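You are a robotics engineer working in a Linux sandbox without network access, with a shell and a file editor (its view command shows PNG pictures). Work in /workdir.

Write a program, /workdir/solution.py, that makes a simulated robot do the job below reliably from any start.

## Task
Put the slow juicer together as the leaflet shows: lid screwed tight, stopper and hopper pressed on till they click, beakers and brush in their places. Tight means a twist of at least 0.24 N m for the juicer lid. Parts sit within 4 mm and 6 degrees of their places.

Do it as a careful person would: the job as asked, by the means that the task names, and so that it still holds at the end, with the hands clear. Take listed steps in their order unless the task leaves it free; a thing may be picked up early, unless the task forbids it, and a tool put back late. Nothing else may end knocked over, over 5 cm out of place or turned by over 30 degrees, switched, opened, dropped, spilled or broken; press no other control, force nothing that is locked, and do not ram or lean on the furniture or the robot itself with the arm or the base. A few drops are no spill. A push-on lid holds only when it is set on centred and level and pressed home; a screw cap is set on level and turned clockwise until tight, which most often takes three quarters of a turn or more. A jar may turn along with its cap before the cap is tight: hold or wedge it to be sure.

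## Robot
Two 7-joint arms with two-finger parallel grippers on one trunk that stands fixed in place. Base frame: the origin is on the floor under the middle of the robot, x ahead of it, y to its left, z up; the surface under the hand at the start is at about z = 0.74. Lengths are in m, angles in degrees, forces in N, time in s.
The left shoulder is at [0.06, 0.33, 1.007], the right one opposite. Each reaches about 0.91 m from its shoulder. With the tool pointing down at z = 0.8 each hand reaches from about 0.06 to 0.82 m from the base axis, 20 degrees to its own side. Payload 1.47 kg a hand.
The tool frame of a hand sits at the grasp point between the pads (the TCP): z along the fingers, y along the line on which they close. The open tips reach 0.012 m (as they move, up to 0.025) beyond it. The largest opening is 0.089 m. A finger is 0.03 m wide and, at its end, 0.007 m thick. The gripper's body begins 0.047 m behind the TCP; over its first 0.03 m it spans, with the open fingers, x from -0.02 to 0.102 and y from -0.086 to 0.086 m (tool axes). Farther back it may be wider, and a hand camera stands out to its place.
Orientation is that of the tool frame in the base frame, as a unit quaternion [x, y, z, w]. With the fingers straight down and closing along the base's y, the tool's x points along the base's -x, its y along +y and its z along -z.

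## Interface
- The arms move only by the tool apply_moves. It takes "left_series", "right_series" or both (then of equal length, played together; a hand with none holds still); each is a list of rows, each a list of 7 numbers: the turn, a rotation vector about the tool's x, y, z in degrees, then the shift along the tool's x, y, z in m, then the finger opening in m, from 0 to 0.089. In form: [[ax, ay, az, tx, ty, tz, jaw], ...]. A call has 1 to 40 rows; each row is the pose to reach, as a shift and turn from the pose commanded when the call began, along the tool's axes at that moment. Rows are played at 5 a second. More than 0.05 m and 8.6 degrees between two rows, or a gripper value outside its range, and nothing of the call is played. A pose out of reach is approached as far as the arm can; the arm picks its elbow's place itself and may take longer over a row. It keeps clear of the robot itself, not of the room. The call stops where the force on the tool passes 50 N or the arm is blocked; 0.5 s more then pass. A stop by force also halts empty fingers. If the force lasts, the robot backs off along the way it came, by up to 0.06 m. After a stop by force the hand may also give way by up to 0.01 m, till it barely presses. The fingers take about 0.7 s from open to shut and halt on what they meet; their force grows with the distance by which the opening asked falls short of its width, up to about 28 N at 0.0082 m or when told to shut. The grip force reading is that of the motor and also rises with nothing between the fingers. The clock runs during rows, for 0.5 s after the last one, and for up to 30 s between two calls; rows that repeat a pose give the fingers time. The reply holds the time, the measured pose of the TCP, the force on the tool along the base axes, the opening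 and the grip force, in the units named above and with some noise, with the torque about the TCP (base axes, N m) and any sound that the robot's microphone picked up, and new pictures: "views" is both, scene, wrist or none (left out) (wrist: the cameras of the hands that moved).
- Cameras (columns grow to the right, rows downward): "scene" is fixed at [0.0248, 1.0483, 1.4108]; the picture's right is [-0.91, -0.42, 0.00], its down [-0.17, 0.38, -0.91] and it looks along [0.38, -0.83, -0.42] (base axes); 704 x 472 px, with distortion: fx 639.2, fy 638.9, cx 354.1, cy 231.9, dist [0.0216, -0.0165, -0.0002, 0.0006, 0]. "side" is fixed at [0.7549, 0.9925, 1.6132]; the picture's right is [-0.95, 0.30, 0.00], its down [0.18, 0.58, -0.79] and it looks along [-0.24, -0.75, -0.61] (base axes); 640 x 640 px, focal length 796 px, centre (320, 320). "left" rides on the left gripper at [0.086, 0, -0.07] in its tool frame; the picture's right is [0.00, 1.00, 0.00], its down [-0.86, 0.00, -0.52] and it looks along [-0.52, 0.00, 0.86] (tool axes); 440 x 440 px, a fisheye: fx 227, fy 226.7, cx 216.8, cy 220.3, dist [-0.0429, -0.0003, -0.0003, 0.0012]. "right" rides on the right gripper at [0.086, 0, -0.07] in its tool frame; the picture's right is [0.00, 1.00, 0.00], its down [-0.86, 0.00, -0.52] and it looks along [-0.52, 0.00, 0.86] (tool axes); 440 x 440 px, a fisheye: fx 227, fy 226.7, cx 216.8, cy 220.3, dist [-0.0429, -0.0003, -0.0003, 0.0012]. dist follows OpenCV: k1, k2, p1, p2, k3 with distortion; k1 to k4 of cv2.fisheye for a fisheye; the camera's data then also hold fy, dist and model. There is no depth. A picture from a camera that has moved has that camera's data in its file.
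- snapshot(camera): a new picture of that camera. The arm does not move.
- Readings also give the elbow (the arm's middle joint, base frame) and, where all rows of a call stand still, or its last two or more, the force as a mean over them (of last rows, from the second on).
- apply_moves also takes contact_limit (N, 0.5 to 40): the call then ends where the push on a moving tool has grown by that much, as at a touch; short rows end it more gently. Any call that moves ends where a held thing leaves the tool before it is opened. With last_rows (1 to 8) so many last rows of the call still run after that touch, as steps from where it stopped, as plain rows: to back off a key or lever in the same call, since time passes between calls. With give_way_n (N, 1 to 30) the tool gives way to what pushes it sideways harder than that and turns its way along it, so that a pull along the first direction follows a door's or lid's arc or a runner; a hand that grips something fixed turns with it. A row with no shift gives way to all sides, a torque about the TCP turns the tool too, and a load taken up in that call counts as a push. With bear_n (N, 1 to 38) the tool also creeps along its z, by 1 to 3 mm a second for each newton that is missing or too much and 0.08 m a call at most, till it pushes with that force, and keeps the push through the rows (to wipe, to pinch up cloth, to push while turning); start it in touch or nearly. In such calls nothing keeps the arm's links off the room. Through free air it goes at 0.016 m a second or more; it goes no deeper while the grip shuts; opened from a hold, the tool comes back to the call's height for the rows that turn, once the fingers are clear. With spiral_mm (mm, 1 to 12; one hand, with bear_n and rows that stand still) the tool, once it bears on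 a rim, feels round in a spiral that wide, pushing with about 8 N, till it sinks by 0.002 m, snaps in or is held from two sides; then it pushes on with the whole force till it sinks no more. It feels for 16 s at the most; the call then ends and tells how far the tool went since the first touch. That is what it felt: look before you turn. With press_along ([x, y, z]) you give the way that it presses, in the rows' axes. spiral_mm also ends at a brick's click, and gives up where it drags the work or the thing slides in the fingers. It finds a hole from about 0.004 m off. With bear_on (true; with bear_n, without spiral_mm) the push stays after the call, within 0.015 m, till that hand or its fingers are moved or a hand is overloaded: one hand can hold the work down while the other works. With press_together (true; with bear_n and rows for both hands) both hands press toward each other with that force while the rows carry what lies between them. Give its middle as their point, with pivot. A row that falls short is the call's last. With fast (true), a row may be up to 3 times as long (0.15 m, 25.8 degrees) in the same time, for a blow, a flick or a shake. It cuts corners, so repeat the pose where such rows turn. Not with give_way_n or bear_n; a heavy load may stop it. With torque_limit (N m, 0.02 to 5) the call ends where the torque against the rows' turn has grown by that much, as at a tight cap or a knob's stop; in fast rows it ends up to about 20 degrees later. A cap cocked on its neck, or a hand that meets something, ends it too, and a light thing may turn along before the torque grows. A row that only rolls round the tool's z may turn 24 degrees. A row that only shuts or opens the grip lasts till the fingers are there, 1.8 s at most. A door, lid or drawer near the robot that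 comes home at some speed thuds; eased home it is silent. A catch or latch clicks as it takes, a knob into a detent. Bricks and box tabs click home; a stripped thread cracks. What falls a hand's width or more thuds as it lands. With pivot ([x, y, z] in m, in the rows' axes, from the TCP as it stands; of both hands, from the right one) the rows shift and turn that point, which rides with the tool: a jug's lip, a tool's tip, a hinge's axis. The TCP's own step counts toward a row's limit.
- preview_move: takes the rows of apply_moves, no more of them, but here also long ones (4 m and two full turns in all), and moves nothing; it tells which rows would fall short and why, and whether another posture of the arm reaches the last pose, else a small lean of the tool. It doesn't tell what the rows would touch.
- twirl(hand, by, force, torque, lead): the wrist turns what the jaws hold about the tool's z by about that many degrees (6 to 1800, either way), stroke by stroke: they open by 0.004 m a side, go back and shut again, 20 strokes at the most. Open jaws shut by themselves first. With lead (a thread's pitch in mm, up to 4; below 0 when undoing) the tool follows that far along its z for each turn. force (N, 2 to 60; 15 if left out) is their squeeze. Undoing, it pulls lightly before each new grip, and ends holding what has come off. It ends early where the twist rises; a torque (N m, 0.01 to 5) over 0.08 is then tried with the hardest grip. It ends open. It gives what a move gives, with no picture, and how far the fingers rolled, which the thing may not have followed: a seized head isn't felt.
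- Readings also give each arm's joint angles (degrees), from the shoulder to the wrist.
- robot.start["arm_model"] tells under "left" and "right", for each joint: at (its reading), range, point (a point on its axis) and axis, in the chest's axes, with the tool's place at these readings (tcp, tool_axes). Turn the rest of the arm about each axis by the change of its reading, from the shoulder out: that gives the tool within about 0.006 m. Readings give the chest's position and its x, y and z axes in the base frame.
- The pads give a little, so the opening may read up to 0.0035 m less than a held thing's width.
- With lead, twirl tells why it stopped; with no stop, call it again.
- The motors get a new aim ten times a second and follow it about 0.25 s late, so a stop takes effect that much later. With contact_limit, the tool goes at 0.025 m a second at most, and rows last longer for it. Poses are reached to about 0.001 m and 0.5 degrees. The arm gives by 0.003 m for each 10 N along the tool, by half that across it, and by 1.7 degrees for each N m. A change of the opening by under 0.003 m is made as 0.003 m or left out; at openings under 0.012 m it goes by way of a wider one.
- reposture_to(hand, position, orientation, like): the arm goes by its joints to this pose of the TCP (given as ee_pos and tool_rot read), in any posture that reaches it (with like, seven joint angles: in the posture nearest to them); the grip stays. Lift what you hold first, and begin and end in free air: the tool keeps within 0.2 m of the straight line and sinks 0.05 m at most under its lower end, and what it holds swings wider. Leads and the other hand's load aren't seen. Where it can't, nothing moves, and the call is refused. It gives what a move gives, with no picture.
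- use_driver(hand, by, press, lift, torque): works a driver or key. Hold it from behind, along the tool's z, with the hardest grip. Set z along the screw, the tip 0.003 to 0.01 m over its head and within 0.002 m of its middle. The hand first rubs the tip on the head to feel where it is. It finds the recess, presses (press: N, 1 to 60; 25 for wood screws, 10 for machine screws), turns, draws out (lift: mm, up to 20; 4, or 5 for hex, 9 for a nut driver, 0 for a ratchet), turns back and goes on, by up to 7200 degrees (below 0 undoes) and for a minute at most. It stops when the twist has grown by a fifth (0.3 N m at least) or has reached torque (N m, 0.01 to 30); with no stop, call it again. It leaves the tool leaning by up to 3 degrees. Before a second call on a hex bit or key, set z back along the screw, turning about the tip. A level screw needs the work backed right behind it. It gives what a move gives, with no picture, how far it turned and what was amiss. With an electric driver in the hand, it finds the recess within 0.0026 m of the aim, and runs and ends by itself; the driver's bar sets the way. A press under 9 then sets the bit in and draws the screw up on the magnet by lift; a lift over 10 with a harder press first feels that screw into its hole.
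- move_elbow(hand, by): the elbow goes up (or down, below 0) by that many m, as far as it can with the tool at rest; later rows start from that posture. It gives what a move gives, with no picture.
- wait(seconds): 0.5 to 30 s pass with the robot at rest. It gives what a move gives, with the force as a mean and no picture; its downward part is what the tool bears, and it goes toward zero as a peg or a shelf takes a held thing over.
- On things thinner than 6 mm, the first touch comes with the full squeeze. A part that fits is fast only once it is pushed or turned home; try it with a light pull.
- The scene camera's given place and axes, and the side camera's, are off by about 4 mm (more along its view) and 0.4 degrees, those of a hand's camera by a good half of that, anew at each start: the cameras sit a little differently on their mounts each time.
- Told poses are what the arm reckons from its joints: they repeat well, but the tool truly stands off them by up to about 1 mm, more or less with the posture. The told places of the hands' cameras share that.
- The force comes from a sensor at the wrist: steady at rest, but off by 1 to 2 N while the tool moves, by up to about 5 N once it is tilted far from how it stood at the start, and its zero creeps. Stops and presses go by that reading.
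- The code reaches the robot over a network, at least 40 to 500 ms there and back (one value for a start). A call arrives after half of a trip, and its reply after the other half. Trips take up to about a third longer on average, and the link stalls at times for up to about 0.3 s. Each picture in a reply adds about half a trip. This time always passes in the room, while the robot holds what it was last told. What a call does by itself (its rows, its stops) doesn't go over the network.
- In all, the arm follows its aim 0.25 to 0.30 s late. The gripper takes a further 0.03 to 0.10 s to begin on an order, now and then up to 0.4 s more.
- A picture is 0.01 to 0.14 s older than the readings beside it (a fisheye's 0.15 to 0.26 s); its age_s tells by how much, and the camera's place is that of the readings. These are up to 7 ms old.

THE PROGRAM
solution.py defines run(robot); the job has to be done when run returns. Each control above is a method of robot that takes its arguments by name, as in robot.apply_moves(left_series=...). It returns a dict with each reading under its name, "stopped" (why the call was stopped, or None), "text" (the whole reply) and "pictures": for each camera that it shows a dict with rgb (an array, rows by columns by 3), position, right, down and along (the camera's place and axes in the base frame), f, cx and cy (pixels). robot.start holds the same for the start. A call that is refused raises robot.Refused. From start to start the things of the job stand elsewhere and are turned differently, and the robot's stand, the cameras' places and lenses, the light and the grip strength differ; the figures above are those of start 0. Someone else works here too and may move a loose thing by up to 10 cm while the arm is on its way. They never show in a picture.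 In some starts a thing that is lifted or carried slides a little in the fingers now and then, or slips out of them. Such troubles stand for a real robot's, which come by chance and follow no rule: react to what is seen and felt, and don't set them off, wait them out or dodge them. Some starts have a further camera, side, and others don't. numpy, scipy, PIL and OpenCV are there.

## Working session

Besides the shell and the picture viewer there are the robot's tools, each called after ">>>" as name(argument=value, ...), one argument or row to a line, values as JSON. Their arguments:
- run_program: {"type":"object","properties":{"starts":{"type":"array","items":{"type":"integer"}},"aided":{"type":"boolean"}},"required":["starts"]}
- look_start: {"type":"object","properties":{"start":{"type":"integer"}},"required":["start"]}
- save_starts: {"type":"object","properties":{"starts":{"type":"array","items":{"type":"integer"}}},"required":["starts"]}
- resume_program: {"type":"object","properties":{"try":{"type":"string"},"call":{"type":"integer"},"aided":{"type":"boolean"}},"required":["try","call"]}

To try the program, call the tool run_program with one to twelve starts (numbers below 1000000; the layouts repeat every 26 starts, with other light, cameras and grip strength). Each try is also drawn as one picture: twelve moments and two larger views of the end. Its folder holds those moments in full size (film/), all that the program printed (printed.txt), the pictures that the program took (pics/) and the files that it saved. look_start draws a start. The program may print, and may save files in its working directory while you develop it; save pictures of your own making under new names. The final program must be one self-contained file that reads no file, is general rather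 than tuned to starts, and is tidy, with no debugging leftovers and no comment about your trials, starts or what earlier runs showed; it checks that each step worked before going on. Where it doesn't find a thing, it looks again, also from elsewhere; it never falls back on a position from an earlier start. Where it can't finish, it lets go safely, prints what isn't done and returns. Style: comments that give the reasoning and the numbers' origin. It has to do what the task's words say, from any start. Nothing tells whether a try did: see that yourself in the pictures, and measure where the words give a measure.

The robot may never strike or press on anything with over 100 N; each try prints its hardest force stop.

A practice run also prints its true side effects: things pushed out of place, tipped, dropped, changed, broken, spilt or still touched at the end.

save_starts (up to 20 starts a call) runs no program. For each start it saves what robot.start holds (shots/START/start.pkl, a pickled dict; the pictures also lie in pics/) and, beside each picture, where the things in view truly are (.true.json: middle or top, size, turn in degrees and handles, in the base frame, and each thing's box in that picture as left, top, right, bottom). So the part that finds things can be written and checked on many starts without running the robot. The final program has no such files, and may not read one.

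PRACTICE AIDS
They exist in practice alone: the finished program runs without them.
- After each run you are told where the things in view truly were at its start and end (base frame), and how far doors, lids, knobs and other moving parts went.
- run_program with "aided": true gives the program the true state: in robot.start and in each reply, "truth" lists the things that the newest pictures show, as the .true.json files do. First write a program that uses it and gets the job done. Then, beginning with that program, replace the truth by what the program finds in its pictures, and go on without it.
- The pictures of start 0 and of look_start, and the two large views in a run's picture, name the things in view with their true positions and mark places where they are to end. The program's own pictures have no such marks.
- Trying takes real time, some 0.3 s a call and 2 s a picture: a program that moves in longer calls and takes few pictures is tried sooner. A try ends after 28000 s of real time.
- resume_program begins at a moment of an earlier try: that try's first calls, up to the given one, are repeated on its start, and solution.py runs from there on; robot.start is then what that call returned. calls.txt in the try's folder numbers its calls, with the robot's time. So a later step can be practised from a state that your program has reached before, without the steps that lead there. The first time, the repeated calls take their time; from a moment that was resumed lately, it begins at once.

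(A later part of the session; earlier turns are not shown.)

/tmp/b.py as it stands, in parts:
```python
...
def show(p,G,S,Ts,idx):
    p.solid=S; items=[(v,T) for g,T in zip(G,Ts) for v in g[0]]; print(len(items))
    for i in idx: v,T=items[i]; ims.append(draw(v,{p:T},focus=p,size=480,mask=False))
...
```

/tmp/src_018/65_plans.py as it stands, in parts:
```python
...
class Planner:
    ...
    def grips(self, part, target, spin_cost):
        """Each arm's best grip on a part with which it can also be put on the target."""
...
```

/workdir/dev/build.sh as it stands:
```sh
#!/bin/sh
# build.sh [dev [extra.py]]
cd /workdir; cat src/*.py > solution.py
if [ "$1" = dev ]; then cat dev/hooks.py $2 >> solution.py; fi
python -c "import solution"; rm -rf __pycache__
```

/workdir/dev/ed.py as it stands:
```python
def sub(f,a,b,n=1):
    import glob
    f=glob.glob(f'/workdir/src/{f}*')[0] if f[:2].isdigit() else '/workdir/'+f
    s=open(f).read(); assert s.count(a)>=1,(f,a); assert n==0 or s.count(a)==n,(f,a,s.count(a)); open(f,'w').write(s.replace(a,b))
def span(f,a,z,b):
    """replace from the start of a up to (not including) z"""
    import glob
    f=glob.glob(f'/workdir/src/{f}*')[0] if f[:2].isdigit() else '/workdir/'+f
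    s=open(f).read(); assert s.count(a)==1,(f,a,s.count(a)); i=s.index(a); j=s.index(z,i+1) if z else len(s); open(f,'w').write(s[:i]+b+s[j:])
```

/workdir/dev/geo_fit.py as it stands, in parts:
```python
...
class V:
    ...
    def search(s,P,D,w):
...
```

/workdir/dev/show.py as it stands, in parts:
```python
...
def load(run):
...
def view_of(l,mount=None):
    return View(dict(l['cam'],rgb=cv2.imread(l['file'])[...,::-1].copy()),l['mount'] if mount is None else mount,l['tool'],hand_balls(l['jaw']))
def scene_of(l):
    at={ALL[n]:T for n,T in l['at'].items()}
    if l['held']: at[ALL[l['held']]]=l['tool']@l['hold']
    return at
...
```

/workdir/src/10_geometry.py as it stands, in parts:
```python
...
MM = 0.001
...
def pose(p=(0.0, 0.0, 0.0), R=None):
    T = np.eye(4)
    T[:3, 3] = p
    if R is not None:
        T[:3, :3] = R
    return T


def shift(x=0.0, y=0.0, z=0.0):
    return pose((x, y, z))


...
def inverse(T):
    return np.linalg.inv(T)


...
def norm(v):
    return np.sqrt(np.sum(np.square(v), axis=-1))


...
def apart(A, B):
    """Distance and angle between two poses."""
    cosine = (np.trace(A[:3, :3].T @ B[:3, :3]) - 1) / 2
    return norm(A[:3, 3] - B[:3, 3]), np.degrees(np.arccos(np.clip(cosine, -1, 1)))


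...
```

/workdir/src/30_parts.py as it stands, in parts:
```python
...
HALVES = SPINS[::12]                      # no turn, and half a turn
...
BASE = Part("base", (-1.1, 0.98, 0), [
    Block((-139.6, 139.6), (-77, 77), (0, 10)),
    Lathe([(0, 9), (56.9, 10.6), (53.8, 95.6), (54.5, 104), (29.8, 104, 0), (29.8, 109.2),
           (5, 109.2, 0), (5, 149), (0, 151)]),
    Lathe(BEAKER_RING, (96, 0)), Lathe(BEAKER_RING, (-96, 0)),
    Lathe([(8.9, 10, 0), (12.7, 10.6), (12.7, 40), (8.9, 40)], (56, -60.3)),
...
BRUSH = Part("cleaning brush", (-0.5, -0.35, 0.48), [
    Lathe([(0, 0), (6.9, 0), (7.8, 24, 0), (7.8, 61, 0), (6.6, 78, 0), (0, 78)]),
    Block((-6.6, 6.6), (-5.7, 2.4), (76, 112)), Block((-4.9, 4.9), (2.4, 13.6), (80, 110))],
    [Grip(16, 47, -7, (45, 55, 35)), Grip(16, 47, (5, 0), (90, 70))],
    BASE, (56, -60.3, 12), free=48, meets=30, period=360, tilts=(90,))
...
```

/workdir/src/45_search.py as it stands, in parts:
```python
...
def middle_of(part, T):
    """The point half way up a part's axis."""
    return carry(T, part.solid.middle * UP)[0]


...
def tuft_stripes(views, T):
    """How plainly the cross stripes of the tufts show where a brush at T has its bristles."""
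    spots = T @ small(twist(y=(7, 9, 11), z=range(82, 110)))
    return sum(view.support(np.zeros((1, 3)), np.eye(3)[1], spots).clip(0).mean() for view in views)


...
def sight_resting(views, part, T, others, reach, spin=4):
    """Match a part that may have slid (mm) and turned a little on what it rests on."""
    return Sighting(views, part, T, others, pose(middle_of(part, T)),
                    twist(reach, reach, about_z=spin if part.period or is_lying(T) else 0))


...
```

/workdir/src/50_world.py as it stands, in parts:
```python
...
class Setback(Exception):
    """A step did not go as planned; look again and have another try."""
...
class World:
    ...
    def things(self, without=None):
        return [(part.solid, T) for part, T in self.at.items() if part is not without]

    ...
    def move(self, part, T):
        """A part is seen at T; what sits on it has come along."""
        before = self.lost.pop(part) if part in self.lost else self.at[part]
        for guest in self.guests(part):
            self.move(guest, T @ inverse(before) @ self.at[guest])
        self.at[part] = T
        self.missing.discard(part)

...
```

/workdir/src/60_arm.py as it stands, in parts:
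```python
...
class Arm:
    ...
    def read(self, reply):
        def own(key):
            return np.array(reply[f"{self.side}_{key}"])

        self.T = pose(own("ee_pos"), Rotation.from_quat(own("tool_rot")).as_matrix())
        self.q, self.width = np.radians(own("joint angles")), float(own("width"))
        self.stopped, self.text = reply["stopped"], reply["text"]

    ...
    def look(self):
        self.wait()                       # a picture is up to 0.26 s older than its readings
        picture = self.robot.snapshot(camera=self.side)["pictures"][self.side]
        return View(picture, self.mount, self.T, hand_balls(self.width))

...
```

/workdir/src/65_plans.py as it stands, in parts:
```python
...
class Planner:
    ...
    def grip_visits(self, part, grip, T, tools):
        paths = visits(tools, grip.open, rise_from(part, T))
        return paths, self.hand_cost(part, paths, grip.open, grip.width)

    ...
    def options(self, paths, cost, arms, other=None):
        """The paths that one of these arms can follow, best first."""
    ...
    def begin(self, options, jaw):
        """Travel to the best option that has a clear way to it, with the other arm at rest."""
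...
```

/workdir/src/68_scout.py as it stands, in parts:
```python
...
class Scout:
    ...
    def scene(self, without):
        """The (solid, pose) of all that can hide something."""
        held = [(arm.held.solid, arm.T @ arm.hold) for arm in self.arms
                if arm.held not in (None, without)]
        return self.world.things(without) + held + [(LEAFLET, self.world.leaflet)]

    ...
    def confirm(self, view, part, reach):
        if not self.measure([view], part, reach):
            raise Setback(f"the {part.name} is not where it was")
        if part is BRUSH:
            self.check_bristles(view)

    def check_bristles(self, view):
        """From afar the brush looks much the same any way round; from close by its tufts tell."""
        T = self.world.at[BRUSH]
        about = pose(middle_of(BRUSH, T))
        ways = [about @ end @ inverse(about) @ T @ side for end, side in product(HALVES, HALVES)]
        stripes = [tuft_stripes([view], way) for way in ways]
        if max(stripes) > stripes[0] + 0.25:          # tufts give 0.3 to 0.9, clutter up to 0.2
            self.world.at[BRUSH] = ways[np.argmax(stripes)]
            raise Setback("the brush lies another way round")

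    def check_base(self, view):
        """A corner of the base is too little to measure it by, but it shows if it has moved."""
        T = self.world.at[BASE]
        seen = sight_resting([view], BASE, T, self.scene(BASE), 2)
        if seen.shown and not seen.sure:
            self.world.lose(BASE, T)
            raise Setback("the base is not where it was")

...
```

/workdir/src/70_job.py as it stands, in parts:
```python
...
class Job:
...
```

>>> run_program(
  starts=[320,318,306],
  aided=true,
)

```text
start 320: the program ran to its end; ended at 1909 s after 656 calls; force stops 0; side effects: none; picture: runs/048_start320/film.png
truly, at the start (base frame, m): juicer base middle [0.592, -0.04, 0.815], turned -91.0 degrees; juice beaker middle [0.47, 0.147, 0.775], turned 89.0 degrees; pulp beaker middle [0.445, -0.193, 0.775], turned 55.0 degrees; foam sieve middle [0.372, 0.037, 0.753], turned 46.0 degrees; juicing bowl middle [0.686, 0.285, 0.771], turned -95.0 degrees; wiper frame middle [0.482, -0.363, 0.77], turned 151.0 degrees; strainer cone middle [0.669, -0.256, 0.775], turned -170.0 degrees; auger middle [0.751, -0.114, 0.782], turned 65.0 degrees; food pusher middle [0.847, -0.295, 0.788], turned 93.0 degrees; cleaning brush middle [0.438, -0.076, 0.748], turned -20.0 degrees; spout stopper middle [0.548, 0.171, 0.751], turned -49.0 degrees; juicer lid middle [0.66, -0.394, 0.787], turned 77.0 degrees; juicer hopper middle [0.334, 0.22, 0.761], turned -159.0 degrees; feeder flower middle [0.485, 0.415, 0.746], turned -44.0 degrees; bee guard middle [0.555, 0.415, 0.748], turned 90.0 degrees; bee guard middle [0.625, 0.415, 0.748], turned 90.0 degrees
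truly, at the end (base frame, m): juicer base middle [0.592, -0.04, 0.815], turned -91.0 degrees; juice beaker middle [0.594, 0.056, 0.787], turned 76.0 degrees; pulp beaker middle [0.591, -0.136, 0.787], turned 84.0 degrees; foam sieve middle [0.593, 0.056, 0.817], turned 31.0 degrees; juicing bowl middle [0.601, -0.04, 0.876], turned -90.0 degrees; wiper frame middle [0.591, -0.041, 0.888], turned -90.0 degrees; strainer cone middle [0.592, -0.041, 0.893], turned -168.0 degrees; auger middle [0.592, -0.039, 0.903], turned 70.0 degrees; food pusher middle [0.592, -0.04, 0.998], turned 92.0 degrees; cleaning brush middle [0.534, -0.095, 0.808], turned -91.0 degrees; spout stopper middle [0.592, 0.033, 0.878], turned -47.0 degrees; juicer lid middle [0.592, -0.041, 0.944], turned -100.0 degrees; juicer hopper middle [0.592, -0.041, 0.999], turned 106.0 degrees; feeder flower middle [0.484, 0.416, 0.746], turned -44.0 degrees; feeder flower middle [0.485, 0.485, 0.746], turned -67.0 degrees; bee guard middle [0.555, 0.415, 0.748], turned 90.0 degrees

start 318: the program ran to its end; ended at 1068 s after 433 calls; force stops 0; side effects: none; picture: runs/048_start318/film.png
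truly, at the start (base frame, m): juicer base middle [0.603, -0.027, 0.815], turned -93.0 degrees; juice beaker middle [0.421, 0.136, 0.775], turned -96.0 degrees; pulp beaker middle [0.403, -0.254, 0.775], turned -39.0 degrees; foam sieve middle [0.369, 0.029, 0.753], turned -7.0 degrees; juicing bowl middle [0.573, 0.27, 0.771], turned -99.0 degrees; wiper frame middle [0.559, -0.323, 0.77], turned 61.0 degrees; strainer cone middle [0.38, -0.12, 0.775], turned 82.0 degrees; auger middle [0.743, -0.1, 0.782], turned -84.0 degrees; food pusher middle [0.752, -0.237, 0.788], turned 79.0 degrees; cleaning brush middle [0.476, -0.033, 0.748], turned 3.0 degrees; spout stopper middle [0.764, -0.016, 0.751], turned 172.0 degrees; juicer lid middle [0.709, -0.417, 0.787], turned 1.0 degrees; juicer hopper middle [0.723, 0.189, 0.761], turned 97.0 degrees
truly, at the end (base frame, m): juicer base middle [0.603, -0.027, 0.815], turned -93.0 degrees; juice beaker middle [0.608, 0.068, 0.787], turned -116.0 degrees; pulp beaker middle [0.599, -0.123, 0.787], turned -55.0 degrees; foam sieve middle [0.608, 0.068, 0.817], turned -27.0 degrees; juicing bowl middle [0.614, -0.026, 0.876], turned -92.0 degrees; wiper frame middle [0.603, -0.029, 0.888], turned 90.0 degrees; strainer cone middle [0.604, -0.028, 0.893], turned 91.0 degrees; auger middle [0.604, -0.029, 0.903], turned -81.0 degrees; food pusher middle [0.605, -0.027, 0.998], turned 74.0 degrees; cleaning brush middle [0.543, -0.08, 0.808], turned -93.0 degrees; spout stopper middle [0.607, 0.046, 0.878], turned 126.0 degrees; juicer lid middle [0.604, -0.028, 0.944], turned -150.0 degrees; juicer hopper middle [0.604, -0.028, 0.999], turned 94.0 degrees; feeder flower middle [0.485, 0.415, 0.746], turned -44.0 degrees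; feeder flower middle [0.485, 0.485, 0.746], turned -67.0 degrees; bee guard middle [0.555, 0.415, 0.748], turned 90.0 degrees

start 306: the program ran to its end; ended at 962 s after 413 calls; force stops 0; side effects: none; picture: runs/048_start306/film.png
truly, at the start (base frame, m): juicer base middle [0.589, -0.015, 0.815], turned -90.0 degrees; juice beaker middle [0.754, 0.025, 0.775], turned -143.0 degrees; pulp beaker middle [0.403, -0.274, 0.775], turned -172.0 degrees; foam sieve middle [0.432, 0.192, 0.753], turned 122.0 degrees; juicing bowl middle [0.624, 0.25, 0.771], turned -84.0 degrees; wiper frame middle [0.339, -0.02, 0.77], turned 13.0 degrees; strainer cone middle [0.601, -0.242, 0.775], turned -109.0 degrees; auger middle [0.746, -0.162, 0.782], turned -75.0 degrees; food pusher middle [0.742, -0.28, 0.788], turned 167.0 degrees; cleaning brush middle [0.467, -0.074, 0.748], turned 13.0 degrees; spout stopper middle [0.767, -0.065, 0.751], turned -123.0 degrees; juicer lid middle [0.714, -0.419, 0.787], turned -143.0 degrees; juicer hopper middle [0.758, 0.197, 0.761], turned 92.0 degrees; feeder flower middle [0.485, 0.415, 0.746], turned -44.0 degrees; bee guard middle [0.555, 0.415, 0.748], turned 90.0 degrees; bee guard middle [0.625, 0.415, 0.748], turned 90.0 degrees
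truly, at the end (base frame, m): juicer base middle [0.589, -0.015, 0.815], turned -90.0 degrees; juice beaker middle [0.589, 0.081, 0.787], turned -170.0 degrees; pulp beaker middle [0.589, -0.111, 0.787], turned 169.0 degrees; foam sieve middle [0.589, 0.081, 0.817], turned 109.0 degrees; juicing bowl middle [0.6, -0.013, 0.876], turned -89.0 degrees; wiper frame middle [0.59, -0.015, 0.888], turned 0.0 degrees; strainer cone middle [0.59, -0.015, 0.893], turned -102.0 degrees; auger middle [0.59, -0.016, 0.903], turned -78.0 degrees; food pusher middle [0.591, -0.014, 0.998], turned 170.0 degrees; cleaning brush middle [0.533, -0.072, 0.808], turned -91.0 degrees; spout stopper middle [0.589, 0.06, 0.878], turned -32.0 degrees; juicer lid middle [0.59, -0.014, 0.944], turned 64.0 degrees; juicer hopper middle [0.59, -0.014, 0.999], turned 87.0 degrees; feeder flower middle [0.485, 0.415, 0.746], turned -44.0 degrees; feeder flower middle [0.485, 0.485, 0.746], turned -67.0 degrees; bee guard middle [0.555, 0.415, 0.748], turned 90.0 degrees
```

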